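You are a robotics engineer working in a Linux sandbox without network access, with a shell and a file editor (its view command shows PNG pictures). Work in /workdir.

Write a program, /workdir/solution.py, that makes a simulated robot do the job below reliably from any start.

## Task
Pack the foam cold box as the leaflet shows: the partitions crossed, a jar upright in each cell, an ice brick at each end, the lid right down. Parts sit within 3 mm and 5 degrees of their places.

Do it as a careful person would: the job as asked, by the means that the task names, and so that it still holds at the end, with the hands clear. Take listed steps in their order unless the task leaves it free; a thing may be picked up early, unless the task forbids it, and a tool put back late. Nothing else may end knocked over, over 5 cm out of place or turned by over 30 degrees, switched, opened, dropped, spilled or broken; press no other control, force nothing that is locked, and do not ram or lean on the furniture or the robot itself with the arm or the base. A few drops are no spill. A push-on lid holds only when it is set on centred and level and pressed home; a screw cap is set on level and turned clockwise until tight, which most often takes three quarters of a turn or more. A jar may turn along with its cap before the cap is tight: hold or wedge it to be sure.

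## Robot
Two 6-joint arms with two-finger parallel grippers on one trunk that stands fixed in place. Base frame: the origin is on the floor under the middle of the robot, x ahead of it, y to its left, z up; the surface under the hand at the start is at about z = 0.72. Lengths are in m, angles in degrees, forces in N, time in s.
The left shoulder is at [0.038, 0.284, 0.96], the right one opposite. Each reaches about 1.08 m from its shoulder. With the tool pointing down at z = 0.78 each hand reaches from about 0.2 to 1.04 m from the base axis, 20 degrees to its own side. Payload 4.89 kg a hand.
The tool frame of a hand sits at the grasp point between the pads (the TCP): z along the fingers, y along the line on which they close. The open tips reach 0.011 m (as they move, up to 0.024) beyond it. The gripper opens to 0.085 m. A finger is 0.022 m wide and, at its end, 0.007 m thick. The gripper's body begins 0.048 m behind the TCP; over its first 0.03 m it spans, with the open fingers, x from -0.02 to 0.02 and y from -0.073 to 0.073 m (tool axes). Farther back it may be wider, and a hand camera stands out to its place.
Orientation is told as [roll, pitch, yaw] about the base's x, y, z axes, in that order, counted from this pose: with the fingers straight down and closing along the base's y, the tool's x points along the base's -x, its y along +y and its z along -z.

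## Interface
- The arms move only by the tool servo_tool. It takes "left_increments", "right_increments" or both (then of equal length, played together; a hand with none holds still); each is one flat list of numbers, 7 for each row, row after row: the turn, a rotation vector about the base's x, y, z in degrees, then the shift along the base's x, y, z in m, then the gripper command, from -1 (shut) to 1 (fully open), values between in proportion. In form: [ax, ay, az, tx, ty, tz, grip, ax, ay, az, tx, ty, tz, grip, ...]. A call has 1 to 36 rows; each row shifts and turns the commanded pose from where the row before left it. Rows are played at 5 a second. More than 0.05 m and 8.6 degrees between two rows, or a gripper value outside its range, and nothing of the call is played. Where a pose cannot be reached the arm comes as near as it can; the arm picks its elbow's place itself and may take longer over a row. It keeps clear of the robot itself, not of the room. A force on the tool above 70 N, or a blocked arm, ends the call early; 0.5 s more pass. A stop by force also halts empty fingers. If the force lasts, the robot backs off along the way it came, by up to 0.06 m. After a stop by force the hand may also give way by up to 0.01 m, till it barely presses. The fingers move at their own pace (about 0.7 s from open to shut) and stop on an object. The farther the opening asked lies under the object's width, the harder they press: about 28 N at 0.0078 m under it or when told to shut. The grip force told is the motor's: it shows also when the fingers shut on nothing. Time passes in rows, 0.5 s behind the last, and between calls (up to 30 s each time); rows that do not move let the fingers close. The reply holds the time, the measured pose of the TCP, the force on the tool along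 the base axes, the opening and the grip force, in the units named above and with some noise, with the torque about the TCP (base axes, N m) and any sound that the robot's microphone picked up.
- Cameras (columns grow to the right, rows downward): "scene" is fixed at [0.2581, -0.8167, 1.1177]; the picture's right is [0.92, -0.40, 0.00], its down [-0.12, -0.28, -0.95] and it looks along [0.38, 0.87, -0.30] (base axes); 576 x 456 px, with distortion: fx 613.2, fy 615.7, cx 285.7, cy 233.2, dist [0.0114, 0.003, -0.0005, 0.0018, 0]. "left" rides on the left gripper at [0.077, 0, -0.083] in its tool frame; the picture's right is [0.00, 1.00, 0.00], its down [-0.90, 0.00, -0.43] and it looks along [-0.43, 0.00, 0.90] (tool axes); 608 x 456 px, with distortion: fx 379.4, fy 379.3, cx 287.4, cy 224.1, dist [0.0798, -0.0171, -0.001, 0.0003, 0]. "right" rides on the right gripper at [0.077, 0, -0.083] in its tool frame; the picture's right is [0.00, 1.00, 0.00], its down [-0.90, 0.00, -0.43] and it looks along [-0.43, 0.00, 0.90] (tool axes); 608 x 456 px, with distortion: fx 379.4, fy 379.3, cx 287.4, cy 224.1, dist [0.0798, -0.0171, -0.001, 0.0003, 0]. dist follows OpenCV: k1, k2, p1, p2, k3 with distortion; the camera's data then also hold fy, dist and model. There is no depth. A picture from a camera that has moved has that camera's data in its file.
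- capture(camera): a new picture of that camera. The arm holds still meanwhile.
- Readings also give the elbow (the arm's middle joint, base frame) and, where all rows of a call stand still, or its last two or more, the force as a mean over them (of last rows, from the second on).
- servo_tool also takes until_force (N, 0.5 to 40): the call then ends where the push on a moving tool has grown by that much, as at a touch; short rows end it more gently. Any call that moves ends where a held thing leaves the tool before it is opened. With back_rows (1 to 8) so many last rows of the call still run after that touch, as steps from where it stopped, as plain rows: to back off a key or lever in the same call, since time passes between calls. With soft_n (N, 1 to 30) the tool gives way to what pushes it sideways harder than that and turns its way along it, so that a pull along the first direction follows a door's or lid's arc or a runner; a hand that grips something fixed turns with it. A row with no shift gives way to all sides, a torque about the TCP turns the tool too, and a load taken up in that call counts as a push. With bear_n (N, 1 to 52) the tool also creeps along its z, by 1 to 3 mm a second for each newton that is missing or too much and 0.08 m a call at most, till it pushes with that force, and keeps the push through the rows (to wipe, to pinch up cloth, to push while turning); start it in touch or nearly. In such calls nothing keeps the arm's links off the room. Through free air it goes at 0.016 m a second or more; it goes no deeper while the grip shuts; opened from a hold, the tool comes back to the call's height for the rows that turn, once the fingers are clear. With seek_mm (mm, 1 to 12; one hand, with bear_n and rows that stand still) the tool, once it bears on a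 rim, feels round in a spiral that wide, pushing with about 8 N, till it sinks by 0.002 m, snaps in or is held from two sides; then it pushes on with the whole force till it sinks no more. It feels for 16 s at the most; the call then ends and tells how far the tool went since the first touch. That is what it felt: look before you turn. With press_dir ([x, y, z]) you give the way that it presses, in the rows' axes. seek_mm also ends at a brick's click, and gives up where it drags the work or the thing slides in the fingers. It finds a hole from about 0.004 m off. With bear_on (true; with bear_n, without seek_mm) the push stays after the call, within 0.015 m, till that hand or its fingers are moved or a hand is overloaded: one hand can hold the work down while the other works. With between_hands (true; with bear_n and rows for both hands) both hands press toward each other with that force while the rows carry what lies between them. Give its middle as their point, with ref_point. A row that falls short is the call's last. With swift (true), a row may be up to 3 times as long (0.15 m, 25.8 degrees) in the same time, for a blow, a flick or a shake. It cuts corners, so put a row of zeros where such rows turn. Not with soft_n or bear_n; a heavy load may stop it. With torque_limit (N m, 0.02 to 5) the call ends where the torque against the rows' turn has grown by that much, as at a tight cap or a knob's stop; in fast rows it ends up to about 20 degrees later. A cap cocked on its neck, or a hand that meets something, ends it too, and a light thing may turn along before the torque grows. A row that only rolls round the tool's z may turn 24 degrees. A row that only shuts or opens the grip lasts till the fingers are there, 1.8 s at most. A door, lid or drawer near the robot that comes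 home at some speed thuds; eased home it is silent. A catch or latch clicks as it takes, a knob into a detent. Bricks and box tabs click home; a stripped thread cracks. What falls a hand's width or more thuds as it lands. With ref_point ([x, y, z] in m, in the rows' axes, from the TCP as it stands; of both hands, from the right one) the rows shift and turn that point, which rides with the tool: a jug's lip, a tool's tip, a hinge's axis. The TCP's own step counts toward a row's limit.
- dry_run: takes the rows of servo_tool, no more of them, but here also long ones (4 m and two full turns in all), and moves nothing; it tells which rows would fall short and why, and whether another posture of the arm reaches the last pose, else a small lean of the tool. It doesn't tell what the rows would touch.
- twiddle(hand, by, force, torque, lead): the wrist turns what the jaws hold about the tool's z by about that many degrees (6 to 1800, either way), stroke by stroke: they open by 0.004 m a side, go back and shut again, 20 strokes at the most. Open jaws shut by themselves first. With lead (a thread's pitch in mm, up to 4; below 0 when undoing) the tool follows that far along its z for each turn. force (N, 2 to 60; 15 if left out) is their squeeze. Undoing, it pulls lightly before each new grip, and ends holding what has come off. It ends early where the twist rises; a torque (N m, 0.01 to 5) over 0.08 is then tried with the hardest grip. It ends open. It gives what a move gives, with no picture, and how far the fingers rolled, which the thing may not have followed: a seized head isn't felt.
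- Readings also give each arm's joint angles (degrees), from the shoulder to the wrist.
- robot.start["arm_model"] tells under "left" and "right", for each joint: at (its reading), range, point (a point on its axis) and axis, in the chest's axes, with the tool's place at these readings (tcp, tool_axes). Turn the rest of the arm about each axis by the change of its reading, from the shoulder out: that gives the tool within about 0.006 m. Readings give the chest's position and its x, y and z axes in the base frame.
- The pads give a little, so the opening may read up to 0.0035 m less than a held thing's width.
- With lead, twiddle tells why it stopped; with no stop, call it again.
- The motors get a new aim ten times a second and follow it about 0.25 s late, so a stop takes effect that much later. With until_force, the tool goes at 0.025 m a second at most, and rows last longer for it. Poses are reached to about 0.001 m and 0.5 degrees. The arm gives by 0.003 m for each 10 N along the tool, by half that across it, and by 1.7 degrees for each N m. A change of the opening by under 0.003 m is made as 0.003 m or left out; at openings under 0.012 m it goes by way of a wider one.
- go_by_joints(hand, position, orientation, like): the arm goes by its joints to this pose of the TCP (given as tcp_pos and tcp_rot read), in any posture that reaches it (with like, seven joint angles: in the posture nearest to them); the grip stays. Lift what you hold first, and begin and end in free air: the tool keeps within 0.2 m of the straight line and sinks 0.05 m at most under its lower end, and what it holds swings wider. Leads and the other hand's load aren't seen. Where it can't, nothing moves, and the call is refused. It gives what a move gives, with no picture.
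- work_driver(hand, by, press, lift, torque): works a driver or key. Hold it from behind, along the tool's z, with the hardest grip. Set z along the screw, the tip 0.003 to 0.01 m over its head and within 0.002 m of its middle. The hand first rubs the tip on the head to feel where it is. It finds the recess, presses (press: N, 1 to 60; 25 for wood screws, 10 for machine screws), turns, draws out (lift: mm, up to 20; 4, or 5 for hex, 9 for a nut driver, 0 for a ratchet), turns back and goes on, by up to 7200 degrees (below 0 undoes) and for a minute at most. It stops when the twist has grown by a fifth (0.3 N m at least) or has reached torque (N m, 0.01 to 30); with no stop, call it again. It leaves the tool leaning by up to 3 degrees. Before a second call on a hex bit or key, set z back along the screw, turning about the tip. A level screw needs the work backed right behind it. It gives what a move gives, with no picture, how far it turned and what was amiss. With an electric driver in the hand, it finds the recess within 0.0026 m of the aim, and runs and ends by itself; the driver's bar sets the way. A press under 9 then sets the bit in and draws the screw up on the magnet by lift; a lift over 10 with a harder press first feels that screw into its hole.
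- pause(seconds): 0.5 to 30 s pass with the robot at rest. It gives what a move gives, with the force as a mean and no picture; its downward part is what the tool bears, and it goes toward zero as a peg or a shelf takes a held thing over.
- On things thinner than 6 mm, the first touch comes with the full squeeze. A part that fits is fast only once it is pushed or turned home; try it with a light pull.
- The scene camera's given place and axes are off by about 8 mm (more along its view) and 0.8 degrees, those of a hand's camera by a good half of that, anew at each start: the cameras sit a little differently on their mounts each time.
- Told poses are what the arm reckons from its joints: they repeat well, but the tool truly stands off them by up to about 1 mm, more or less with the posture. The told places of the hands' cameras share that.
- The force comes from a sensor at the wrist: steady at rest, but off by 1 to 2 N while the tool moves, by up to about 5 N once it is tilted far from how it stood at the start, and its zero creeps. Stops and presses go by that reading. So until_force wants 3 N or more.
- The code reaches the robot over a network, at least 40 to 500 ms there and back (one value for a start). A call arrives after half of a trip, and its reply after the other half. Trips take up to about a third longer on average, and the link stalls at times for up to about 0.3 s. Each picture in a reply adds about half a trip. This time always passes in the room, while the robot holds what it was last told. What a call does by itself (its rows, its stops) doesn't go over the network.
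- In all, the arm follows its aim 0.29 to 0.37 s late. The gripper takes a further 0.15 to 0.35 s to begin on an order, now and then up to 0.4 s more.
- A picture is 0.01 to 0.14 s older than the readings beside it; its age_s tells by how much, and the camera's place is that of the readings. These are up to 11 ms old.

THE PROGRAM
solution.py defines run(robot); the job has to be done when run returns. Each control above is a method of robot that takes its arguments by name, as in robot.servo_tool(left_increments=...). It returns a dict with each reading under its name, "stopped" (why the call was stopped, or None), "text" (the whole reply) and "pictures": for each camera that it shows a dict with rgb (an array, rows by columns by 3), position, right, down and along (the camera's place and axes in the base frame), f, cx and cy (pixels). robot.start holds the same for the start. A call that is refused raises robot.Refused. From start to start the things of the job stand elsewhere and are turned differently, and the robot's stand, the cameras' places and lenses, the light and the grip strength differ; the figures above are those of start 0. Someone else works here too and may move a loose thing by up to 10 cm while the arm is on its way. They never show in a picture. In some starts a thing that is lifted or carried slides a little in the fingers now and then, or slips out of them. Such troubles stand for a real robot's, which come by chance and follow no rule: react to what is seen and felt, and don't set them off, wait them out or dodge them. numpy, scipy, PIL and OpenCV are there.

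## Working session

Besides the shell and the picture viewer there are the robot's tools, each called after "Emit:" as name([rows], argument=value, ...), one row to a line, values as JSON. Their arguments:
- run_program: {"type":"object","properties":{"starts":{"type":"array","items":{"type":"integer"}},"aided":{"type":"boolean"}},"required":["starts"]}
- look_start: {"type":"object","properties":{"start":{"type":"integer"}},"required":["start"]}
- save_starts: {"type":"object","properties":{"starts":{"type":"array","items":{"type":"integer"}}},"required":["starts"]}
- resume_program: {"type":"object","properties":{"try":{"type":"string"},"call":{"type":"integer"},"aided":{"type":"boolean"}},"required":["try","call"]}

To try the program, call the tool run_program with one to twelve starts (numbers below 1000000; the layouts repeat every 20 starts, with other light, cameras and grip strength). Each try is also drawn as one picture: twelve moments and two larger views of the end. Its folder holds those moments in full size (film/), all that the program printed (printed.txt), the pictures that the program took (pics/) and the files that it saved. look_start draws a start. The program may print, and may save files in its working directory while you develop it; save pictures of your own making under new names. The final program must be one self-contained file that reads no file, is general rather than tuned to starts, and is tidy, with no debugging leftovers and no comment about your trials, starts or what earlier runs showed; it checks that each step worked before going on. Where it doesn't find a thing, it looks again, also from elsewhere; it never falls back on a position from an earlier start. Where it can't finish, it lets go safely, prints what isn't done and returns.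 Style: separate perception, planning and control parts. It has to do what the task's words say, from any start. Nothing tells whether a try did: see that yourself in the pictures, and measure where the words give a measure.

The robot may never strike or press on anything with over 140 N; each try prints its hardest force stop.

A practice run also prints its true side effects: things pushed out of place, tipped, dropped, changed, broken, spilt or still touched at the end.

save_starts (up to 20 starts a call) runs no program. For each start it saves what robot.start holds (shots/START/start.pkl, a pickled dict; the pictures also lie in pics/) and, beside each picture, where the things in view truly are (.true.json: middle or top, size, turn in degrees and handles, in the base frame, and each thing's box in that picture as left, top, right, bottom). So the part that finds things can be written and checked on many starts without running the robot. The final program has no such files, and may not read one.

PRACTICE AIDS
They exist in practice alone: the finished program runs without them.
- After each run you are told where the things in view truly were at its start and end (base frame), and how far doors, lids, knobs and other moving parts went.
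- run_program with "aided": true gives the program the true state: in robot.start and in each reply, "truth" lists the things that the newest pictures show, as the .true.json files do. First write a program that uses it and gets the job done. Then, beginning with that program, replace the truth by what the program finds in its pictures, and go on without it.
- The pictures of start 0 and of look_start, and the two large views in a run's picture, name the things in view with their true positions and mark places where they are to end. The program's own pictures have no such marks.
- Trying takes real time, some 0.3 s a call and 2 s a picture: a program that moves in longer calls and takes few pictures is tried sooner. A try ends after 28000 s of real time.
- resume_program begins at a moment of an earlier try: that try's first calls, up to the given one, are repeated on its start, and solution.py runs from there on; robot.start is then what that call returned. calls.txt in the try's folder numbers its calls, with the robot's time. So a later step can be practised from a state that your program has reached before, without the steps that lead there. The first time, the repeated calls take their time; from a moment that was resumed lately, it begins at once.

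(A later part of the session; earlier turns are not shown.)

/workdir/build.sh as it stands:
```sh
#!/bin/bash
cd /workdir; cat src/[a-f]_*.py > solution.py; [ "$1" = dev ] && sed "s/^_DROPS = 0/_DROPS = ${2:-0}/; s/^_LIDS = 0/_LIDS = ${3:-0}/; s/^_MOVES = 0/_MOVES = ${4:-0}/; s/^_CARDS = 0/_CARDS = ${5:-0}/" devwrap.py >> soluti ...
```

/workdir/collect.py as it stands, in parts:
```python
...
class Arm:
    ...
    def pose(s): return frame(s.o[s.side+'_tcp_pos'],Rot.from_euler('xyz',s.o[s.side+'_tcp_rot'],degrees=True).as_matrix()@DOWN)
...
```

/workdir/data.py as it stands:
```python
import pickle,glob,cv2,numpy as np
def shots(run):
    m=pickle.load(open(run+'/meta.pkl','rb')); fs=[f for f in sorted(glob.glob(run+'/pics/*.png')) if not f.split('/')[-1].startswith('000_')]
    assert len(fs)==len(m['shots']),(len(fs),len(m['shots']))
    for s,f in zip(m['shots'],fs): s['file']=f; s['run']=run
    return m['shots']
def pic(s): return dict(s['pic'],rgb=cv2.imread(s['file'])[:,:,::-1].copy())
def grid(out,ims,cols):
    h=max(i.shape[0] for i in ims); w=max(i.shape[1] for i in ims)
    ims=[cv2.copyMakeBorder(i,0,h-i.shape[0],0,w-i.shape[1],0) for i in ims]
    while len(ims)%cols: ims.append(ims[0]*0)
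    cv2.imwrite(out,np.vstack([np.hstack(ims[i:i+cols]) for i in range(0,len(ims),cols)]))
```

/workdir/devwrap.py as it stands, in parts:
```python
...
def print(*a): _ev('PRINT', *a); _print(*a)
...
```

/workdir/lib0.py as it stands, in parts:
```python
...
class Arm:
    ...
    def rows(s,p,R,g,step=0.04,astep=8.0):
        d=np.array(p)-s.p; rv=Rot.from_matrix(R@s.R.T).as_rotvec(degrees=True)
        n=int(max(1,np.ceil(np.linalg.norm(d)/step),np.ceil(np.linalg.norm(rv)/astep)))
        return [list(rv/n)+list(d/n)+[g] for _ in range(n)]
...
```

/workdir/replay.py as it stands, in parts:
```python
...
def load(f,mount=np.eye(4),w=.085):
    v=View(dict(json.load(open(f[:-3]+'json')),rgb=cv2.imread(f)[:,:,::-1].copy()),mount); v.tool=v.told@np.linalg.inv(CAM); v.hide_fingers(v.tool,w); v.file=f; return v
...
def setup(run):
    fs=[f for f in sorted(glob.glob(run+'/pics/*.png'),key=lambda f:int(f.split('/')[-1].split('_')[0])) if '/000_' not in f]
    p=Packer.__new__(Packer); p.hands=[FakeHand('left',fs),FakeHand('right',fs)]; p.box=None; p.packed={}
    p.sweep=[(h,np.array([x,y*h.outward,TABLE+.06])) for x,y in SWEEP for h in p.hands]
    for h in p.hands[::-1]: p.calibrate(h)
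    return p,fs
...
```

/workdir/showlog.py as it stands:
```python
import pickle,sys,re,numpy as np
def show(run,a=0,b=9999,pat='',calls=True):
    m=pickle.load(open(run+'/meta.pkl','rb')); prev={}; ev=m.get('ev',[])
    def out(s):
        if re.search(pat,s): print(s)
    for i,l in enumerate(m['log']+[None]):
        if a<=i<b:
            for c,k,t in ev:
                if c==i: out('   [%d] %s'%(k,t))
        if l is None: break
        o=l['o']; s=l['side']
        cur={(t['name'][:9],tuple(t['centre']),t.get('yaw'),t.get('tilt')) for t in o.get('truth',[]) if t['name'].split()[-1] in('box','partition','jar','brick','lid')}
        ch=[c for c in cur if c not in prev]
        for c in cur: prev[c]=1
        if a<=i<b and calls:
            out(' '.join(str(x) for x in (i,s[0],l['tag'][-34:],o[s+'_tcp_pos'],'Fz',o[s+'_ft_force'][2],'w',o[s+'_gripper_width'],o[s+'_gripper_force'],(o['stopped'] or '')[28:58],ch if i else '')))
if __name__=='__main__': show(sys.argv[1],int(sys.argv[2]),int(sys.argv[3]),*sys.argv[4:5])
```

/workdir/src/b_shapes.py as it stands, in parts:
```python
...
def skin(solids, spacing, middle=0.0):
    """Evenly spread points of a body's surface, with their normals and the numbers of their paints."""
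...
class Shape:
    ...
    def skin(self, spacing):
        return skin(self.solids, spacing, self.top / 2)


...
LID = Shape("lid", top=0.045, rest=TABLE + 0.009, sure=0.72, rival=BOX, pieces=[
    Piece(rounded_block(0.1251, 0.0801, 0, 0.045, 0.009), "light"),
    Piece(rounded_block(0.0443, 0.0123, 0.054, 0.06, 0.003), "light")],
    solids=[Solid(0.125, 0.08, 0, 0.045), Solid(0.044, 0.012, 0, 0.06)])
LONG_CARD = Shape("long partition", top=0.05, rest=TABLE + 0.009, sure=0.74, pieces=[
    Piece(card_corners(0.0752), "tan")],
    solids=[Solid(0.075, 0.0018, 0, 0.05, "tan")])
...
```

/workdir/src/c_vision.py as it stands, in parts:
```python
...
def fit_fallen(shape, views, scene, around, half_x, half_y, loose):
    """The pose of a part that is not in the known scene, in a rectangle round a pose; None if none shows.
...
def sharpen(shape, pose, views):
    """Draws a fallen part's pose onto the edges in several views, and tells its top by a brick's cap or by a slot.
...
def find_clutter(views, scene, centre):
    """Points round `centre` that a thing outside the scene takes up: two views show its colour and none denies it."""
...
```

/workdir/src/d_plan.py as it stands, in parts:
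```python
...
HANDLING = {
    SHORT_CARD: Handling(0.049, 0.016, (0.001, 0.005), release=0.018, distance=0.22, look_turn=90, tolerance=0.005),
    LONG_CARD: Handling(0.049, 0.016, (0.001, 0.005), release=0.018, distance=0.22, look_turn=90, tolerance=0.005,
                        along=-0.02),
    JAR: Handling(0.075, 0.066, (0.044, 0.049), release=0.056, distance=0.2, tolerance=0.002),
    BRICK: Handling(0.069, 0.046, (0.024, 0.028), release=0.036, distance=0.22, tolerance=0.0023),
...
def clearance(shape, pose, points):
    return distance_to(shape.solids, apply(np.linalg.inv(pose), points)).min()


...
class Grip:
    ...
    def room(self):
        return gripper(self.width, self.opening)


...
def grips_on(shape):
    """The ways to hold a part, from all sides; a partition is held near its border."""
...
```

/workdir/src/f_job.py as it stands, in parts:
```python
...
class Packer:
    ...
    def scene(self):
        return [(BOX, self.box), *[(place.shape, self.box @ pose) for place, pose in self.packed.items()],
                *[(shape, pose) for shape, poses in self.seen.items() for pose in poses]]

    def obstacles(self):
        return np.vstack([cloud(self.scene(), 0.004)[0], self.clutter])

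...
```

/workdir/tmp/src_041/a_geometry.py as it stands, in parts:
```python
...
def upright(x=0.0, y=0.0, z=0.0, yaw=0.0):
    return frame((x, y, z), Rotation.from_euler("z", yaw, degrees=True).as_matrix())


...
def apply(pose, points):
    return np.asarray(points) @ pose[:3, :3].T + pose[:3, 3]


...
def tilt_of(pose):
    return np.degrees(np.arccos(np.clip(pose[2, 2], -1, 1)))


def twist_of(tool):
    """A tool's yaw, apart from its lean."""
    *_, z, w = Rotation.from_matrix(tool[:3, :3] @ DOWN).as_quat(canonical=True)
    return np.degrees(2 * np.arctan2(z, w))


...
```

```bash
cd /workdir && python3 showlog.py runs/049_start56 60 190 '^   \[|long part' | grep -v 'spot look_into\|spot insert\|spot calib' | cut -c1-250 | head -70
```

```text
   [27] refine grasp short partition v0.96 s0.88 w0.88 err [0.1, -1.1, -1.5, -0.3]
   [31] packed short partition v1.00 s0.90 w0.90 err [-0.6, -1.0, 0.0, 0.7]
   [31] packed short partition v1.00 s0.94 w0.78 err [-1.3, -0.8, 0.1, 0.4]
   [31] packed short partition v1.00 s0.97 w0.97 err [-0.8, 0.3, -0.1, -0.1]
   [31] consensus short partition 3 [(-0.7, -0.6), (-0.8, 0.0), (0.2, -0.4)] True
   [32] spot take/measure long partition v1.00 s0.95 w0.92 err [0.1, 0.5, -0.2, 0.1]
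   [33] refine grasp long partition v0.99 s0.82 w0.74 err [0.0, 0.5, -0.0, 0.1]
80 l take/rise/move/play [0.6167, 0.2804, 0.8727] Fz -0.7 w 0.0028 36.5  [('long part', (0.619, 0.299, 0.849), -98.0, 0)]
   [33] PRINT Setback-dropper long partition 7 18
81 l insert/move/play [0.7178, -0.0627, 0.8723] Fz 0.1 w 0.0 33.7  [('short par', (0.718, -0.043, 0.759), 0.0, 0), ('long part', (0.774, 0.122, 0.728), -24.0, 81)]
   [33] PRINT Setback: the long partition slipped out of the fingers.
   [36] packed short partition v1.00 s0.90 w0.90 err [-0.2, 0.2, 0.0, -0.2]
   [36] packed short partition v1.00 s0.94 w0.93 err [-0.3, -1.5, 0.3, 0.4]
   [36] packed short partition v1.00 s0.97 w0.97 err [0.1, 0.1, 0.2, -0.1]
   [36] consensus short partition 3 [(0.3, -0.0), (-1.0, -0.4), (0.3, -0.6)] True
   [36] fallen empty_out/<lambda> long partition [0.772 0.121 0.73 ] tilt 97 ('err', array([-2., -1.,  2.]), 81)
   [37] fallen take/sightings/seek_fallen/fallen_in/<lambda> long partition [0.754 0.141 0.797] tilt 115 ('err', array([-20.,  19.,  69.]), 81)
   [40] fallen take/sightings/seek_fallen/examine/<lambda> long partition [0.774 0.123 0.728] tilt 99 ('err', array([ 0.,  1., -0.]), 81)
   [43] fallen take/sightings/seek_fallen/examine/<lambda> long partition [0.774 0.122 0.727] tilt 98 ('err', array([-0.,  0., -1.]), 81)
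   [43] sharp take/sightings/seek_fallen/examine/<lambda> long partition [0.774 0.122 0.728] tilt 81 ('err', array([-0.,  0.,  0.]), 81)
   [43] pickup none False
   [46] fallen take/sightings/seek_fallen/stand_up/examine/<lambda> long partition [0.774 0.122 0.727] tilt 95 ('err', array([-0.,  0., -1.]), 81)
   [46] sharp take/sightings/seek_fallen/stand_up/examine/<lambda> long partition [0.774 0.122 0.729] tilt 80 ('err', array([0., 0., 1.]), 81)
   [46] pickup none False
   [47] fallen take/sightings/seek_fallen/fallen_in/<lambda> long partition [0.697 0.153 0.799] tilt 97 ('err', array([-77.,  31.,  71.]), 81)
   [50] fallen take/sightings/seek_fallen/examine/<lambda> long partition [0.775 0.122 0.728] tilt 97 ('err', array([1., 0., 0.]), 81)
   [53] fallen take/sightings/seek_fallen/examine/<lambda> long partition [0.774 0.122 0.727] tilt 82 ('err', array([ 0.,  0., -1.]), 81)
   [53] sharp take/sightings/seek_fallen/examine/<lambda> long partition [0.774 0.122 0.728] tilt 81 ('err', array([0., 0., 0.]), 81)
   [53] pickup none False
119 l ngs/seek_fallen/stand_up/drag/play [0.8026, 0.1246, 0.7552] Fz 6.6 w 0.0 21.7  [('long part', (0.775, 0.122, 0.728), -24.0, 81)]
   [56] fallen take/sightings/seek_fallen/stand_up/examine/<lambda> long partition [0.773 0.123 0.727] tilt 98 ('err', array([-2.,  1., -1.]), 81)
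   [56] sharp take/sightings/seek_fallen/stand_up/examine/<lambda> long partition [0.774 0.122 0.729] tilt 80 ('err', array([-1.,  0.,  1.]), 81)
   [56] pickup none False
   [57] fallen take/sightings/seek_fallen/fallen_in/<lambda> long partition [0.775 0.125 0.736] tilt 79 ('err', array([0., 3., 8.]), 81)
   [60] fallen take/sightings/seek_fallen/examine/<lambda> long partition [0.774 0.122 0.727] tilt 83 ('err', array([-1.,  0., -1.]), 81)
   [60] sharp take/sightings/seek_fallen/examine/<lambda> long partition [0.774 0.122 0.728] tilt 81 ('err', array([-1.,  0.,  0.]), 81)
   [60] pickup none False
   [63] fallen take/sightings/seek_fallen/stand_up/examine/<lambda> long partition [0.775 0.122 0.727] tilt 83 ('err', array([-0.,  0., -1.]), 81)
   [63] sharp take/sightings/seek_fallen/stand_up/examine/<lambda> long partition [0.775 0.122 0.728] tilt 81 ('err', array([-0.,  0.,  0.]), 81)
   [63] pickup none False
   [65] fallen take/sightings/seek_fallen/fallen_in/<lambda> long partition [0.775 0.122 0.729] tilt 98 ('err', array([-0.,  0.,  1.]), 81)
   [68] fallen take/sightings/seek_fallen/examine/<lambda> long partition [0.774 0.122 0.727] tilt 84 ('err', array([-1.,  0., -1.]), 81)
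   [68] sharp take/sightings/seek_fallen/examine/<lambda> long partition [0.775 0.122 0.728] tilt 81 ('err', array([-0.,  0.,  0.]), 81)
   [68] pickup none False
151 l allen/stand_up/drag/rise/move/play [0.8041, 0.126, 0.8775] Fz -0.4 w 0.0 30.2  [('long part', (0.776, 0.122, 0.728), -24.0, 81)]
   [71] fallen take/sightings/seek_fallen/stand_up/examine/<lambda> long partition [0.776 0.122 0.727] tilt 98 ('err', array([-0.,  0., -1.]), 81)
   [71] sharp take/sightings/seek_fallen/stand_up/examine/<lambda> long partition [0.775 0.122 0.729] tilt 80 ('err', array([-1.,  0.,  1.]), 81)
   [71] pickup none False
   [72] fallen take/sightings/seek_fallen/fallen_in/<lambda> long partition [0.768 0.121 0.738] tilt 96 ('err', array([-8., -1., 10.]), 81)
   [75] fallen take/sightings/seek_fallen/examine/<lambda> long partition [0.775 0.123 0.727] tilt 83 ('err', array([-1.,  1., -1.]), 81)
   [75] sharp take/sightings/seek_fallen/examine/<lambda> long partition [0.775 0.122 0.728] tilt 81 ('err', array([-1.,  0.,  0.]), 81)
   [75] pickup none False
165 l ngs/seek_fallen/stand_up/drag/play [0.8033, 0.1248, 0.7551] Fz 7.1 w 0.0 33.6  [('long part', (0.776, 0.122, 0.728), -23.0, 81)]
   [78] fallen take/sightings/seek_fallen/stand_up/examine/<lambda> long partition [0.776 0.122 0.727] tilt 96 ('err', array([-0.,  0., -1.]), 81)
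   [78] sharp take/sightings/seek_fallen/stand_up/examine/<lambda> long partition [0.776 0.122 0.729] tilt 80 ('err', array([-0.,  0.,  1.]), 81)
   [78] pickup none False
   [79] fallen take/sightings/seek_fallen/fallen_in/<lambda> long partition [0.771 0.118 0.74 ] tilt 86 ('err', array([-5., -4., 12.]), 81)
   [82] fallen take/sightings/seek_fallen/examine/<lambda> long partition [0.776 0.122 0.727] tilt 96 ('err', array([ 0.,  0., -1.]), 81)
   [82] sharp take/sightings/seek_fallen/examine/<lambda> long partition [0.776 0.122 0.729] tilt 81 ('err', array([-0.,  0.,  1.]), 81)
   [82] pickup none False
   [85] fallen take/sightings/seek_fallen/stand_up/examine/<lambda> long partition [0.776 0.123 0.727] tilt 83 ('err', array([ 0.,  1., -1.]), 81)
   [85] sharp take/sightings/seek_fallen/stand_up/examine/<lambda> long partition [0.776 0.122 0.729] tilt 80 ('err', array([0., 0., 1.]), 81)
   [85] pickup none False
```

```bash
cd /workdir && python3 showlog.py runs/049_start53 80 190 '^   \[|long part' | grep -v 'spot look_into\|spot insert\|spot calib' | cut -c1-230 | head -60
```

```text
   [35] packed short partition v1.00 s1.00 w1.00 err [-1.0, -0.9, -0.0, -0.0]
   [35] packed short partition v1.00 s0.91 w0.90 err [-1.4, 0.4, 0.2, 0.6]
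   [35] packed short partition v1.00 s0.91 w0.91 err [-1.4, -0.4, 0.6, 0.2]
   [35] consensus short partition 3 [(0.7, 0.7), (-0.7, 0.4), (0.4, 0.2)] True
   [36] spot take/measure long partition v1.00 s0.95 w0.92 err [0.4, 0.8, 0.7, 0.6]
   [37] refine grasp long partition v1.00 s0.93 w0.92 err [0.3, 0.3, 0.8, 0.3]
86 l rasp/shut_on/set_opening/rest/play [0.7016, 0.3283, 0.7796] Fz 0.3 w 0.0027 37.3  [('long part', (0.701, 0.348, 0.754), -88.0, 0)]
87 l take/rise/move/play [0.7012, 0.3284, 0.8751] Fz 0.0 w 0.0027 38.1  [('long part', (0.7, 0.347, 0.849), -88.0, 0)]
88 l take/rise/move/play [0.7019, 0.3273, 0.8738] Fz 0.1 w 0.0027 37.2  [('long part', (0.701, 0.347, 0.848), -87.0, 0)]
   [37] PRINT Setback-dropper long partition 5 17
89 l insert/move/play [0.7096, -0.0117, 0.874] Fz 0.1 w 0.0 34.8  [('long part', (0.7, 0.224, 0.754), -86.0, 0), ('foam cold', (0.706, 0.008, 0.755), -83.0, 0)]
   [37] PRINT Setback: the long partition slipped out of the fingers.
   [40] packed short partition v1.00 s1.00 w1.00 err [-1.9, -0.6, 0.0, -0.2]
   [40] packed short partition v1.00 s0.91 w0.91 err [-1.2, 0.4, 0.1, 0.5]
   [40] packed short partition v1.00 s0.91 w0.91 err [-0.6, -0.7, 0.4, 0.1]
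   [40] consensus short partition 3 [(0.8, -0.0), (-0.3, 0.6), (0.9, 0.7)] True
   [40] fallen empty_out/<lambda> long partition [0.7   0.229 0.76 ] tilt 9 ('err', array([-0.,  5.,  6.]), 0)
   [42] spot take/measure long partition v1.00 s0.95 w0.92 err [-0.4, 0.7, -0.1, 0.3]
   [43] refine grasp long partition v1.00 s0.87 w0.64 err [-0.7, 0.4, 0.1, -0.0]
101 l rasp/shut_on/set_opening/rest/play [0.7027, 0.2034, 0.7781] Fz 0.7 w 0.0027 37.9  [('long part', (0.701, 0.224, 0.754), -86.0, 0)]
102 l take/rise/move/play [0.7022, 0.2037, 0.8736] Fz 0.1 w 0.0 30.8 : the held thing left the tool [('long part', (0.701, 0.221, 0.754), -86.0, 0)]
   [43] PRINT Setback: the long partition slipped out of the fingers.
   [46] packed short partition v1.00 s1.00 w1.00 err [-1.2, -0.8, -0.0, -0.1]
   [46] packed short partition v1.00 s0.91 w0.90 err [-1.1, 0.5, 0.3, 0.5]
   [46] packed short partition v1.00 s0.91 w0.91 err [-0.8, -0.7, 0.4, 0.1]
   [46] consensus short partition 3 [(1.0, 0.6), (-0.3, 0.4), (0.8, 0.7)] True
   [47] spot take/measure long partition v1.00 s0.89 w0.88 err [-0.4, 0.6, -0.0, 0.3]
   [48] refine grasp long partition v1.00 s0.88 w0.88 err [-0.4, 0.2, 0.0, 0.1]
113 l rasp/shut_on/set_opening/rest/play [0.703, 0.202, 0.7798] Fz 0.6 w 0.0027 37.5  [('long part', (0.702, 0.221, 0.754), -86.0, 0)]
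114 l take/rise/move/play [0.7022, 0.2022, 0.876] Fz -0.1 w 0.0027 37.9  [('long part', (0.701, 0.221, 0.85), -86.0, 0)]
115 l take/rise/move/play [0.7027, 0.2018, 0.8748] Fz 0.3 w 0.0027 37.4  [('long part', (0.702, 0.221, 0.849), -86.0, 0)]
116 l insert/move/play [0.71, -0.0119, 0.8743] Fz 0.2 w 0.0027 37.4  [('long part', (0.708, 0.007, 0.849), -83.0, 0)]
117 l insert/move/play [0.71, -0.0114, 0.8703] Fz 0.2 w 0.0027 37.1  [('long part', (0.708, 0.007, 0.845), -83.0, 0)]
118 l insert/lower/play [0.7096, -0.0114, 0.7848] Fz 1.0 w 0.0027 37.8 ): the force on the tool chang [('short par', (0.707, 0.008, 0.759), -173.0, 0), ('foam cold', (0.707, 0.008, 0.755), -83.0, 0), ('long part', (0.707, 0.008, 0
119 l nsert/let_go/set_opening/rest/play [0.7096, -0.0115, 0.7848] Fz 0.5 w 0.0181 0.0  [('long part', (0.707, 0.007, 0.759), -83.0, 0)]
   [52] packed long partition v1.00 s0.83 w0.71 err [0.1, -0.6, -0.0, 0.3]
   [52] packed long partition v1.00 s0.88 w0.88 err [-0.7, -0.1, 0.1, 0.3]
   [52] packed long partition v1.00 s0.77 w0.75 err [-0.3, -0.4, 0.2, 0.5]
   [52] consensus long partition 3 [(-1.2, 0.8), (-0.3, 0.2), (-0.9, 0.5)] True
   [52] packed short partition v1.00 s0.90 w0.90 err [-0.2, -1.0, 0.0, -0.1]
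   [52] packed short partition v1.00 s0.78 w0.77 err [0.1, 0.6, 0.1, 0.6]
   [52] packed short partition v1.00 s0.75 w0.74 err [0.2, -0.5, 0.2, 0.2]
   [52] consensus short partition 3 [(0.9, -0.2), (-0.5, 0.1), (0.3, 0.2)] True
   [52] PRINT Setback: end.
   [52] PRINT Done: the box is packed and the lid is right down.
```

```bash
cd /workdir && ls runs/049_start56/pics | sed -n 80,100p; cat replay.py | head -60
```

```text
161_left.png
163_left.json
163_left.png
166_left.json
166_left.png
169_left.json
169_left.png
171_left.json
171_left.png
174_left.json
174_left.png
177_left.json
177_left.png
180_left.json
180_left.png
189_left.json
189_left.png
193_left.json
193_left.png
196_left.json
196_left.png
import glob,json,sys
exec(''.join(open(f).read() for f in sorted(glob.glob('/workdir/src/[a-f]_*.py'))))
from data import grid
from dev import draw
CAM=frame(CAMERA_PLACE,Rotation.from_matrix(np.array([[0,1,0],[-.9043,0,-.4269],[-.4269,0,.9043]]).T).as_matrix())
def load(f,mount=np.eye(4),w=.085):
    v=View(dict(json.load(open(f[:-3]+'json')),rgb=cv2.imread(f)[:,:,::-1].copy()),mount); v.tool=v.told@np.linalg.inv(CAM); v.hide_fingers(v.tool,w); v.file=f; return v
def tool_of(f):
    j=json.load(open(f[:-3]+'json')); return frame(j['position'],np.array([j['right'],j['down'],j['along']]).T)@np.linalg.inv(CAM)
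class FakeHand:
    def __init__(s,side,fs): s.side=side; s.outward=1 if side=='left' else -1; s.fs=[f for f in fs if side in f]; s.it=iter(s.fs); s.calibrated=False; s.mount=np.eye(4)
    def look_from(s,tool): return load(next(s.it),s.mount)
def setup(run):
    fs=[f for f in sorted(glob.glob(run+'/pics/*.png'),key=lambda f:int(f.split('/')[-1].split('_')[0])) if '/000_' not in f]
    p=Packer.__new__(Packer); p.hands=[FakeHand('left',fs),FakeHand('right',fs)]; p.box=None; p.packed={}
    p.sweep=[(h,np.array([x,y*h.outward,TABLE+.06])) for x,y in SWEEP for h in p.hands]
    for h in p.hands[::-1]: p.calibrate(h)
    return p,fs
def triplets(p,fs):
    for i in range(10,len(fs)-2):
        t=[tool_of(f) for f in fs[i:i+3]]
        if all(alike(a,box_viewpoint(p.box,*s))>.9 for a,s in zip(t,[OVERHEAD_VIEW,*INSPECTION_VIEWS])):
            h=p.hands['right' in fs[i]]; out=[]
            for f in fs[i:i+3]:
                v=load(f,h.mount); fit=spot(BOX,v.without_parts(),p.box,LEVEL if not out else TRACKING,wide=False)
                if fit: out.append((v,levelled(fit.pose)))
                if fit and f==fs[i]: p.box=on_table(fit.pose)
            yield i,out
```

```bash
cd /workdir && python3 - <<'E'
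import glob,cv2,numpy as np
fs=[f for f in sorted(glob.glob('runs/049_start56/pics/*.png'),key=lambda f:int(f.split('/')[-1].split('_')[0])) if '/000_' not in f]
print(fs[41:44])
cv2.imwrite('tmp/v.png',np.hstack([cv2.imread(f) for f in fs[41:44]]))
E
```

```text
['runs/049_start56/pics/174_left.png', 'runs/049_start56/pics/177_left.png', 'runs/049_start56/pics/180_left.png']
```

View /workdir/tmp/v.png

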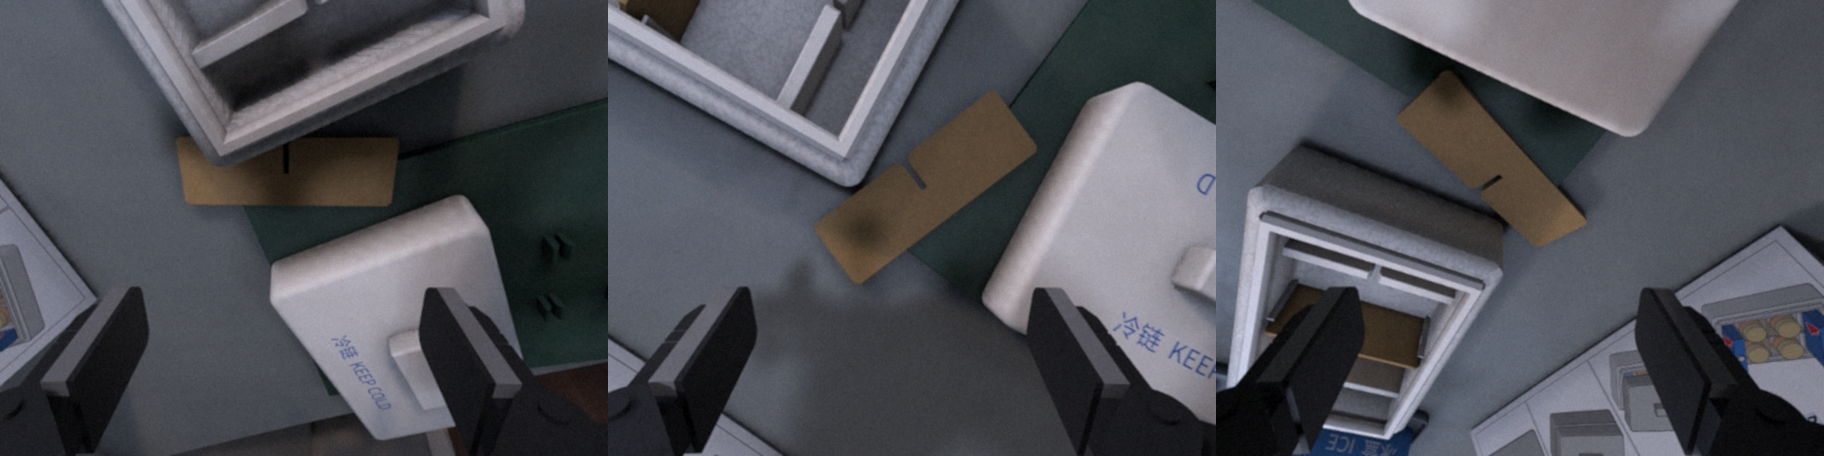

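```bash
cd /workdir && cat > t60.py <<'E'
from replay import *
p,fs=setup('runs/049_start56')
h=p.hands[0]; views=[load(f,h.mount) for f in fs[41:44]]
p.seen={s:[] for s in HANDLING}; p.seen[LID]=[upright(.742,.315,LID.rest,-89)]
c=np.array([.774,.122,.728])
g=fit_fallen(LONG_CARD,views,p.scene(),upright(*c),.05,.05,True); pose=sharpen(LONG_CARD,g,views)
p.clutter=find_clutter(views,p.scene()+[(LONG_CARD,pose)],c); print(len(p.clutter),p.clutter.round(3)[::max(1,len(p.clutter)//10)])
ob=p.obstacles(); rows=[]
for grip in grips_on(LONG_CARD):
    tool=pose@grip.tool
    if tilt_of(tool)>138 and abs(twist_of(tool))<176:
        rows.append((round(clearance(grip.room,tool,ob),4),round(apply(tool,grip.room.skin(.004)[0])[:,2].min()-apply(pose,LONG_CARD.middle)[2],4),round(180-tilt_of(tool)),grip.opening,tool[:3,3].round(3)))
for r in sorted(rows,key=lambda r:-r[0])[:20]: print(r)
E
OMP_NUM_THREADS=1 python3 t60.py
```

```text
0 []
(np.float64(0.0123), np.float64(-0.0174), 34, 0.059000000000000004, array([0.843, 0.089, 0.739]))
(np.float64(0.0123), np.float64(-0.0174), 34, 0.059000000000000004, array([0.843, 0.089, 0.739]))
(np.float64(0.0106), np.float64(-0.018), 34, 0.068, array([0.843, 0.089, 0.739]))
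(np.float64(0.0106), np.float64(-0.018), 34, 0.068, array([0.843, 0.089, 0.739]))
(np.float64(0.0096), np.float64(-0.0232), 34, 0.059000000000000004, array([0.84 , 0.091, 0.733]))
(np.float64(0.0096), np.float64(-0.0232), 34, 0.059000000000000004, array([0.84 , 0.091, 0.733]))
(np.float64(0.0076), np.float64(-0.0239), 34, 0.068, array([0.84 , 0.091, 0.733]))
(np.float64(0.0076), np.float64(-0.0239), 34, 0.068, array([0.84 , 0.091, 0.733]))
(np.float64(0.0033), np.float64(-0.0152), 20, 0.059000000000000004, array([0.839, 0.09 , 0.741]))
(np.float64(0.0033), np.float64(-0.0152), 20, 0.059000000000000004, array([0.839, 0.09 , 0.741]))
(np.float64(0.0021), np.float64(-0.0218), 20, 0.059000000000000004, array([0.838, 0.092, 0.734]))
(np.float64(0.0021), np.float64(-0.0218), 20, 0.059000000000000004, array([0.838, 0.092, 0.734]))
(np.float64(0.0019), np.float64(-0.0161), 20, 0.068, array([0.839, 0.09 , 0.741]))
(np.float64(0.0019), np.float64(-0.0161), 20, 0.068, array([0.839, 0.09 , 0.741]))
(np.float64(0.0008), np.float64(-0.0227), 20, 0.068, array([0.838, 0.092, 0.734]))
(np.float64(0.0008), np.float64(-0.0227), 20, 0.068, array([0.838, 0.092, 0.734]))
(np.float64(-0.0015), np.float64(-0.0167), 34, 0.059000000000000004, array([0.828, 0.096, 0.74 ]))
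(np.float64(-0.0015), np.float64(-0.0167), 34, 0.059000000000000004, array([0.828, 0.096, 0.74 ]))
(np.float64(-0.0026), np.float64(-0.0173), 34, 0.068, array([0.828, 0.096, 0.74 ]))
(np.float64(-0.0026), np.float64(-0.0173), 34, 0.068, array([0.828, 0.096, 0.74 ]))
```

```bash
cd /workdir && ./build.sh dev -2 && cat summ.py | head -40
```

```text
2086 solution.py
import pickle,sys,glob,re,numpy as np
NOM={'short partition':[(0,0)],'long partition':[(0,0)],'crab roe jar':[(a*34.8,b*30.8) for a in(-1,1) for b in(-1,1)],'blue ice brick':[(90.5,0),(-90.5,0)]}
def final(m):
    for s in m['shots'][::-1]:
        T=s['truth'] or []; b=[t for t in T if t['name']=='foam cold box']
        if b and 'look_into_box' in s['name']: break
    else: return ''
    b=b[0]; a=np.radians(b['yaw']); out=[]
    for t in T:
        if t['name'] in NOM:
            d=(np.array(t['centre'])-b['centre'])*1000; u,v=d[0]*np.cos(a)+d[1]*np.sin(a),-d[0]*np.sin(a)+d[1]*np.cos(a)
            if abs(u)<130 and abs(v)<85:
                e=min(np.hypot(u-x,v-y) for x,y in NOM[t['name']]); z=d[2]-{'s':4,'l':4,'c':15,'b':14}[t['name'][0]]
                out.append('%s%.1f'%(t['name'][0],e)+('/z%.0f'%z if abs(z)>.5 else '')+('/t%d'%t['tilt'] if t['tilt']>1 else ''))
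    return ' '.join(out)
for r in sorted(glob.glob('runs/%s_*'%sys.argv[1])):
    m=pickle.load(open(r+'/meta.pkl','rb'))
    ev=[t for _,_,t in m['ev']]
    print(r[5:],final(m),'| reseats',sum(l['tag'].startswith('reseat/shut_on/set') for l in m['log']),'clings',sum(t=='clings True' for t in ev),[t[6:] for t in ev if t.startswith('press')])
    if len(sys.argv)>2:
        for c,k,t in m['ev']:
            if t.startswith(('PRINT Set','CRASH')): print('    ',c,k,t[6:])
```

Emit:
run_program(starts=[60,61,62,63,64,65], aided=true)

```text
start 60: the program ran to its end; ended at 848 s after 369 calls; force stops 0; side effects: none; picture: runs/050_start60/film.png
truly, at the start (base frame, m): foam cold box middle [0.659, -0.045, 0.755], turned -90.0 degrees; short partition middle [0.528, 0.301, 0.754], turned -93.0 degrees; long partition middle [0.58, 0.298, 0.754], turned -93.0 degrees; crab roe jar middle [0.607, -0.247, 0.76], turned -85.0 degrees; crab roe jar middle [0.614, -0.331, 0.76], turned -85.0 degrees; crab roe jar middle [0.525, -0.254, 0.76], turned -85.0 degrees; crab roe jar middle [0.532, -0.338, 0.76], turned -85.0 degrees; blue ice brick middle [0.717, -0.24, 0.759], turned -85.0 degrees; blue ice brick middle [0.723, -0.32, 0.759], turned -85.0 degrees; foam lid middle [0.706, 0.29, 0.759], turned -93.0 degrees; red tape gun middle [0.654, -0.486, 0.749], turned 2.0 degrees; new waybill label middle [0.595, -0.615, 0.795], turned -90.0 degrees; jar tray middle [0.635, -0.287, 0.727], turned -85.0 degrees; label feeder middle [0.621, -0.615, 0.757], turned -90.0 degrees; partition rack middle [0.648, 0.293, 0.732], turned -93.0 degrees; cold box leaflet middle [0.932, -0.067, 0.853], turned -91.0 degrees
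truly, at the end (base frame, m): foam cold box middle [0.66, -0.044, 0.755], turned -90.0 degrees; foam lid middle [0.661, -0.044, 0.812], turned -90.0 degrees; new waybill label middle [0.595, -0.615, 0.795], turned -90.0 degrees; red tape gun middle [0.654, -0.486, 0.749], turned 2.0 degrees; label feeder middle [0.621, -0.615, 0.757], turned -90.0 degrees; jar tray middle [0.635, -0.287, 0.727], turned -85.0 degrees; partition rack middle [0.648, 0.293, 0.732], turned -93.0 degrees
Setback: the jar slipped out of the fingers.
Setback: the jar slipped out of the fingers.
Setback: the jar slipped out of the fingers.
Setback: the lid is no longer where it was.
Done: the box is packed and the lid is right down.

start 61: the program ran to its end; ended at 794 s after 400 calls; force stops 0; side effects: none; picture: runs/050_start61/film.png
truly, at the start (base frame, m): foam cold box middle [0.7, -0.04, 0.755], turned -90.0 degrees; short partition middle [0.586, 0.291, 0.754], turned -89.0 degrees; long partition middle [0.638, 0.292, 0.754], turned -89.0 degrees; crab roe jar middle [0.659, -0.249, 0.76], turned -96.0 degrees; crab roe jar middle [0.65, -0.332, 0.76], turned -96.0 degrees; crab roe jar middle [0.578, -0.24, 0.76], turned -96.0 degrees; crab roe jar middle [0.569, -0.323, 0.76], turned -96.0 degrees; blue ice brick middle [0.769, -0.263, 0.759], turned -96.0 degrees; blue ice brick middle [0.76, -0.342, 0.759], turned -96.0 degrees; foam lid middle [0.764, 0.295, 0.759], turned -89.0 degrees; partition rack middle [0.706, 0.294, 0.732], turned -89.0 degrees; jar tray middle [0.68, -0.293, 0.727], turned -96.0 degrees; red tape gun middle [0.703, -0.486, 0.749], turned 2.0 degrees; new waybill label middle [0.645, -0.615, 0.795], turned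 -90.0 degrees; label feeder middle [0.671, -0.615, 0.757], turned -90.0 degrees
truly, at the end (base frame, m): foam cold box middle [0.699, -0.04, 0.755], turned -90.0 degrees; foam lid middle [0.7, -0.041, 0.812], turned -90.0 degrees; new waybill label middle [0.645, -0.615, 0.795], turned -90.0 degrees; red tape gun middle [0.703, -0.486, 0.749], turned 2.0 degrees; label feeder middle [0.671, -0.615, 0.757], turned -90.0 degrees; jar tray middle [0.68, -0.294, 0.727], turned -96.0 degrees; partition rack middle [0.706, 0.294, 0.732], turned -89.0 degrees
Setback: the jar slipped out of the fingers.
Setback: the ice brick slipped out of the fingers.
Done: the box is packed and the lid is right down.

start 62: the program ran to its end; ended at 712 s after 343 calls; force stops 0; side effects: none; picture: runs/050_start62/film.png
truly, at the start (base frame, m): foam cold box middle [0.742, -0.091, 0.755], turned -91.0 degrees; short partition middle [0.629, 0.254, 0.754], turned -91.0 degrees; long partition middle [0.681, 0.253, 0.754], turned -91.0 degrees; crab roe jar middle [0.724, -0.301, 0.76], turned -84.0 degrees; crab roe jar middle [0.733, -0.385, 0.76], turned -84.0 degrees; crab roe jar middle [0.643, -0.31, 0.76], turned -84.0 degrees; crab roe jar middle [0.652, -0.393, 0.76], turned -84.0 degrees; blue ice brick middle [0.834, -0.292, 0.759], turned -84.0 degrees; blue ice brick middle [0.842, -0.371, 0.759], turned -84.0 degrees; foam lid middle [0.807, 0.251, 0.759], turned -91.0 degrees; new waybill label middle [0.695, -0.665, 0.795], turned -90.0 degrees; red tape gun middle [0.753, -0.536, 0.749], turned 2.0 degrees; jar tray middle [0.754, -0.34, 0.727], turned -84.0 degrees; label feeder middle [0.721, -0.665, 0.757], turned -90.0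 degrees; partition rack middle [0.749, 0.252, 0.732], turned -91.0 degrees
truly, at the end (base frame, m): foam cold box middle [0.742, -0.091, 0.755], turned -91.0 degrees; foam lid middle [0.741, -0.091, 0.812], turned -91.0 degrees; new waybill label middle [0.695, -0.665, 0.795], turned -90.0 degrees
Setback: the jar slipped out of the fingers.
Setback: the ice brick slipped out of the fingers.
Done: the box is packed and the lid is right down.

start 63: the program ran to its end; ended at 656 s after 329 calls; force stops 0; side effects: none; picture: runs/050_start63/film.png
truly, at the start (base frame, m): foam cold box middle [0.75, 0.06, 0.755], turned -90.0 degrees; short partition middle [0.627, 0.384, 0.754], turned -91.0 degrees; long partition middle [0.679, 0.383, 0.754], turned -91.0 degrees; crab roe jar middle [0.702, -0.145, 0.76], turned -94.0 degrees; crab roe jar middle [0.696, -0.228, 0.76], turned -94.0 degrees; crab roe jar middle [0.62, -0.139, 0.76], turned -94.0 degrees; crab roe jar middle [0.614, -0.223, 0.76], turned -94.0 degrees; blue ice brick middle [0.811, -0.154, 0.759], turned -94.0 degrees; blue ice brick middle [0.806, -0.234, 0.759], turned -94.0 degrees; foam lid middle [0.841, 0.386, 0.759], turned 164.0 degrees; red tape gun middle [0.753, -0.386, 0.749], turned 2.0 degrees; new waybill label middle [0.695, -0.515, 0.795], turned -90.0 degrees; jar tray middle [0.724, -0.188, 0.727], turned -94.0 degrees; label feeder middle [0.721, -0.515, 0.757], turned -90.0 degrees; partition rack middle [0.747, 0.382, 0.732], turned -91.0 degrees
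truly, at the end (base frame, m): foam cold box middle [0.751, 0.06, 0.755], turned -90.0 degrees; foam lid middle [0.751, 0.059, 0.812], turned 90.0 degrees; new waybill label middle [0.695, -0.515, 0.795], turned -90.0 degrees; label feeder middle [0.721, -0.515, 0.757], turned -90.0 degrees; partition rack middle [0.747, 0.382, 0.732], turned -91.0 degrees; red tape gun middle [0.753, -0.386, 0.749], turned 2.0 degrees
Setback: the ice brick slipped out of the fingers.
Done: the box is packed and the lid is right down.

start 64: the program ran to its end; ended at 662 s after 342 calls; force stops 0; side effects: none; picture: runs/050_start64/film.png
truly, at the start (base frame, m): foam cold box middle [0.757, 0.059, 0.755], turned -83.0 degrees; short partition middle [0.607, 0.386, 0.754], turned -90.0 degrees; long partition middle [0.659, 0.387, 0.754], turned -90.0 degrees; crab roe jar middle [0.712, -0.159, 0.76], turned -83.0 degrees; crab roe jar middle [0.722, -0.243, 0.76], turned -83.0 degrees; crab roe jar middle [0.631, -0.169, 0.76], turned -83.0 degrees; crab roe jar middle [0.64, -0.252, 0.76], turned -83.0 degrees; blue ice brick middle [0.822, -0.149, 0.759], turned -83.0 degrees; blue ice brick middle [0.831, -0.228, 0.759], turned -83.0 degrees; foam lid middle [0.821, 0.423, 0.759], turned -37.0 degrees; new waybill label middle [0.695, -0.515, 0.795], turned -90.0 degrees; red tape gun middle [0.753, -0.386, 0.749], turned 2.0 degrees; label feeder middle [0.721, -0.515, 0.757], turned -90.0 degrees; jar tray middle [0.742, -0.198, 0.727], turned -83.0 degrees; partition rack middle [0.727, 0.387, 0.732], turned -90.0 degrees
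truly, at the end (base frame, m): foam cold box middle [0.758, 0.059, 0.755], turned -83.0 degrees; foam lid middle [0.758, 0.058, 0.812], turned -83.0 degrees; new waybill label middle [0.695, -0.515, 0.795], turned -90.0 degrees; label feeder middle [0.721, -0.515, 0.757], turned -90.0 degrees; partition rack middle [0.727, 0.387, 0.732], turned -90.0 degrees; red tape gun middle [0.753, -0.386, 0.749], turned 2.0 degrees
Setback: the jar slipped out of the fingers.
Setback: the ice brick slipped out of the fingers.
Done: the box is packed and the lid is right down.

start 65: the program ran to its end; ended at 1398 s after 555 calls; force stops 0; side effects: none; picture: runs/050_start65/film.png
truly, at the start (base frame, m): foam cold box middle [0.74, 0.01, 0.755], turned -122.0 degrees; short partition middle [0.639, 0.331, 0.754], turned -87.0 degrees; long partition middle [0.691, 0.334, 0.754], turned -87.0 degrees; crab roe jar middle [0.697, -0.214, 0.76], turned -87.0 degrees; crab roe jar middle [0.701, -0.298, 0.76], turned -87.0 degrees; crab roe jar middle [0.616, -0.218, 0.76], turned -87.0 degrees; crab roe jar middle [0.62, -0.302, 0.76], turned -87.0 degrees; blue ice brick middle [0.807, -0.211, 0.759], turned -87.0 degrees; blue ice brick middle [0.811, -0.291, 0.759], turned -87.0 degrees; foam lid middle [0.8, 0.375, 0.759], turned -95.0 degrees; new waybill label middle [0.695, -0.565, 0.795], turned -90.0 degrees; red tape gun middle [0.754, -0.436, 0.749], turned 2.0 degrees; label feeder middle [0.721, -0.565, 0.757], turned -90.0 degrees; partition rack middle [0.759, 0.337, 0.732], turned -87.0 degrees; jar tray middle [0.724, -0.255, 0.727], turned -87.0 degrees
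truly, at the end (base frame, m): foam cold box middle [0.739, 0.009, 0.755], turned -123.0 degrees; foam lid middle [0.74, 0.009, 0.812], turned -123.0 degrees; new waybill label middle [0.695, -0.565, 0.795], turned -90.0 degrees; label feeder middle [0.721, -0.565, 0.757], turned -90.0 degrees; red tape gun middle [0.753, -0.438, 0.749], turned 1.0 degrees
Setback: the jar slipped out of the fingers.
Setback: the ice brick slipped out of the fingers.
Setback: no ice brick is to be seen within reach.
Done: the box is packed and the lid is right down.
```

```bash
cd /workdir && python3 summ.py 050 x; python3 showlog.py runs/050_start65 230 480 '^   \[' | grep -v 'spot look_into\|spot insert\|spot calib\|packed\|consensus' | cut -c1-230 | head -60
```

```text
050_start60 s1.4 l1.0 c1.2 c0.8 c1.2 c1.1 b0.5 b1.8 | reseats 0 clings 0 ['25 0.8426']
     80 37 Setback: the jar slipped out of the fingers.
     121 56 Setback-dropper jar take/rise/move/play/servo_tool 3 13
     123 56 Setback: the jar slipped out of the fingers.
     150 69 Setback-dropper jar insert/move/play/servo_tool 0 20
     152 69 Setback: the jar slipped out of the fingers.
     210 96 Setback: the lid is no longer where it was.
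050_start61 s1.0 l1.4 c1.2 c1.2 c0.3 c1.8 b0.5 b1.1 | reseats 1 clings 0 ['25 0.8425']
     56 30 Setback-dropper jar take/rise/move/play/servo_tool 3 13
     58 30 Setback: the jar slipped out of the fingers.
     192 80 Setback-dropper ice brick take/rise/move/play/servo_tool 4 13
     194 80 Setback: the ice brick slipped out of the fingers.
050_start62 s1.0 l1.0 c1.8 c0.4 c1.9 c1.3 b2.2 b1.7 | reseats 0 clings 0 ['25 0.8423']
     57 30 Setback-dropper jar insert/move/play/servo_tool 0 19
     59 30 Setback: the jar slipped out of the fingers.
     134 64 Setback-dropper ice brick take/rise/move/play/servo_tool 3 13
     136 64 Setback: the ice brick slipped out of the fingers.
050_start63 s1.0 l1.0 c1.4 c0.8 c0.8 c1.4 b2.5 b1.1 | reseats 0 clings 0 ['25 0.8421']
     108 48 Setback-dropper jar insert/move/play/servo_tool 0 22
     160 68 Setback-dropper ice brick insert/move/play/servo_tool 0 17
     162 68 Setback: the ice brick slipped out of the fingers.
050_start64 s0.0 l1.0 c0.4 c0.3 c0.3 c0.4 b0.2 b2.1 | reseats 0 clings 0 ['25 0.8421']
     73 37 Setback-dropper jar take/rise/move/play/servo_tool 3 13
     75 37 Setback: the jar slipped out of the fingers.
     153 70 Setback-dropper ice brick insert/move/play/servo_tool 0 17
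     155 70 Setback: the ice brick slipped out of the fingers.
050_start65 s1.0 l0.0 c0.5 c1.0 c1.5 c0.1 b0.7 b0.7 | reseats 0 clings 0 ['8 0.7844', '25 0.8421']
     109 48 Setback-dropper jar take/rise/move/play/servo_tool 4 13
     111 48 Setback: the jar slipped out of the fingers.
     177 73 Setback-dropper ice brick insert/move/play/servo_tool 0 21
     179 73 Setback: the ice brick slipped out of the fingers.
     279 132 Setback: no ice brick is to be seen within reach.
   [100] fallen take/sightings/seek_fallen/examine/<lambda> ice brick [ 0.857 -0.176  0.74 ] tilt 93 ('err', array([-1., -6., -0.]), 105)
   [100] sharp take/sightings/seek_fallen/examine/<lambda> ice brick [ 0.857 -0.173  0.74 ] tilt 103 ('err', array([-1., -3.,  0.]), 105)
   [100] pickup none False
   [100] pickup none True
   [102] fallen take/sightings/seek_fallen/fallen_in/<lambda> ice brick [ 0.858 -0.172  0.741] tilt 100 ('err', array([ 0., -2.,  1.]), 105)
   [105] fallen take/sightings/seek_fallen/examine/<lambda> ice brick [ 0.857 -0.176  0.739] tilt 94 ('err', array([-1., -6., -1.]), 105)
   [105] sharp take/sightings/seek_fallen/examine/<lambda> ice brick [ 0.858 -0.173  0.74 ] tilt 103 ('err', array([-0., -3.,  0.]), 105)
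   [105] pickup none False
   [105] pickup none True
   [106] fallen take/sightings/seek_fallen/fallen_in/<lambda> ice brick [ 0.855 -0.169  0.744] tilt 69 ('err', array([-3.,  1.,  4.]), 105)
   [109] fallen take/sightings/seek_fallen/examine/<lambda> ice brick [ 0.857 -0.176  0.74 ] tilt 93 ('err', array([-1., -6., -0.]), 105)
   [109] sharp take/sightings/seek_fallen/examine/<lambda> ice brick [ 0.857 -0.173  0.74 ] tilt 103 ('err', array([-1., -3.,  0.]), 105)
   [109] pickup none False
   [109] pickup none True
   [111] fallen take/sightings/seek_fallen/fallen_in/<lambda> ice brick [ 0.856 -0.169  0.745] tilt 112 ('err', array([-2.,  1.,  5.]), 105)
   [114] fallen take/sightings/seek_fallen/examine/<lambda> ice brick [ 0.857 -0.176  0.74 ] tilt 93 ('err', array([-1., -6., -0.]), 105)
   [114] sharp take/sightings/seek_fallen/examine/<lambda> ice brick [ 0.857 -0.173  0.74 ] tilt 103 ('err', array([-1., -3.,  0.]), 105)
   [114] pickup none False
   [114] pickup none True
   [115] fallen take/sightings/seek_fallen/fallen_in/<lambda> ice brick [ 0.743 -0.128  0.846] tilt 46 ('err', array([-115.,   42.,  106.]), 105)
   [118] fallen take/sightings/seek_fallen/examine/<lambda> ice brick [ 0.856 -0.174  0.742] tilt 85 ('err', array([-2., -4.,  2.]), 105)
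   [121] fallen take/sightings/seek_fallen/examine/<lambda> ice brick [ 0.857 -0.176  0.739] tilt 94 ('err', array([-1., -6., -1.]), 105)
   [121] sharp take/sightings/seek_fallen/examine/<lambda> ice brick [ 0.857 -0.173  0.74 ] tilt 103 ('err', array([-1., -3.,  0.]), 105)
   [121] pickup none False
   [121] pickup none True
   [122] fallen take/sightings/seek_fallen/fallen_in/<lambda> ice brick [ 0.746 -0.156  0.847] tilt 31 ('err', array([-112.,   14.,  107.]), 105)
   [125] fallen take/sightings/seek_fallen/examine/<lambda> ice brick [ 0.857 -0.172  0.74 ] tilt 95 ('err', array([-1., -2., -0.]), 105)
   [128] fallen take/sightings/seek_fallen/examine/<lambda> ice brick [ 0.857 -0.176  0.74 ] tilt 94 ('err', array([-1., -6.,  0.]), 105)
   [128] sharp take/sightings/seek_fallen/examine/<lambda> ice brick [ 0.857 -0.173  0.741] tilt 103 ('err', array([-1., -3.,  1.]), 105)
   [128] pickup none False
   [128] pickup none True
   [132] PRINT Setback: no ice brick is to be seen within reach.
   [135] fallen empty_out/<lambda> ice brick [ 0.823 -0.138  0.779] tilt 80 ('err', array([-35.,  32.,  39.]), 105)
   [136] fallen take/sightings/seek_fallen/fallen_in/<lambda> ice brick [ 0.857 -0.173  0.74 ] tilt 86 ('err', array([-1., -3., -0.]), 105)
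   [139] fallen take/sightings/seek_fallen/examine/<lambda> ice brick [ 0.857 -0.171  0.739] tilt 105 ('err', array([-1., -1., -1.]), 105)
   [139] sharp take/sightings/seek_fallen/examine/<lambda> ice brick [ 0.857 -0.173  0.741] tilt 105 ('err', array([-1., -3.,  1.]), 105)
   [139] pickup none False
   [139] pickup none True
   [140] fallen take/sightings/seek_fallen/fallen_in/<lambda> ice brick [ 0.851 -0.172  0.749] tilt 92 ('err', array([-7., -2.,  9.]), 105)
   [143] fallen take/sightings/seek_fallen/examine/<lambda> ice brick [ 0.857 -0.176  0.74 ] tilt 93 ('err', array([-1., -6.,  0.]), 105)
   [143] sharp take/sightings/seek_fallen/examine/<lambda> ice brick [ 0.857 -0.173  0.741] tilt 103 ('err', array([-1., -3.,  1.]), 105)
   [143] pickup right lean 13 twist -2 slant 90 0.066 0.075 [-0.024  0.005  0.033]
   [143] handover right slant 0 twists -0 0 0.0264 0.044 [0.033 0.    0.034]
   [143] dry left hand would fall short: row 1, 2 (row 1: joint 3 at its end (1 is at the shoulder); short by 0.037 m and 29.0 degrees; no clear posture reaches th
   [143] dry left hand would fall short: row 1, 2 (row 1: joint 3 at its end (1 is at the shoulder); short by 0.086 m and 33.0 degrees; no clear posture reaches th
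   [143] dry left hand would fall short: row 1, 2 (row 1: joint 3 at its end (1 is at the shoulder); short by 0.03 m and 11.0 degrees; no clear posture reaches the
   [144] spot take/measure ice brick v1.00 s0.98 w0.98 err [-0.4, 0.8, 0.0, 0.6]
   [145] refine grasp ice brick v1.00 s0.73 w0.72 err [0.3, 1.0, 0.2, 0.4]
   [146] held ice brick v0.67 s0.81 w0.69 err [1.4, -0.6, -0.9, 0.3] tilt 0.2
   [150] spot close_box/find_box box v0.83 s0.93 w0.92 err [0.1, -0.9, -0.0, 0.3]
   [152] lid close_box/take/measure 2 False 0
   [154] lid close_box/take/measure 2 (array([0.819, 0.377, 0.759]), np.float64(0.0), (array([-1.2,  0.8, -0.1]), np.float64(0.7))) 0
   [155] refine grasp lid v0.50 s0.87 w0.69 err [0.1, -1.1, 0.3, 0.7]
   [156] refine box_unmoved box v0.34 s0.72 w0.62 err [1.5, -0.1, -0.1, 0.3]
   [156] press 25 0.8421
   [158] lid close_box/measure 2 (array([0.739, 0.009, 0.811]), np.float64(0.0), (array([-0.7,  0.2, -0.9]), np.float64(0.5))) 0
```

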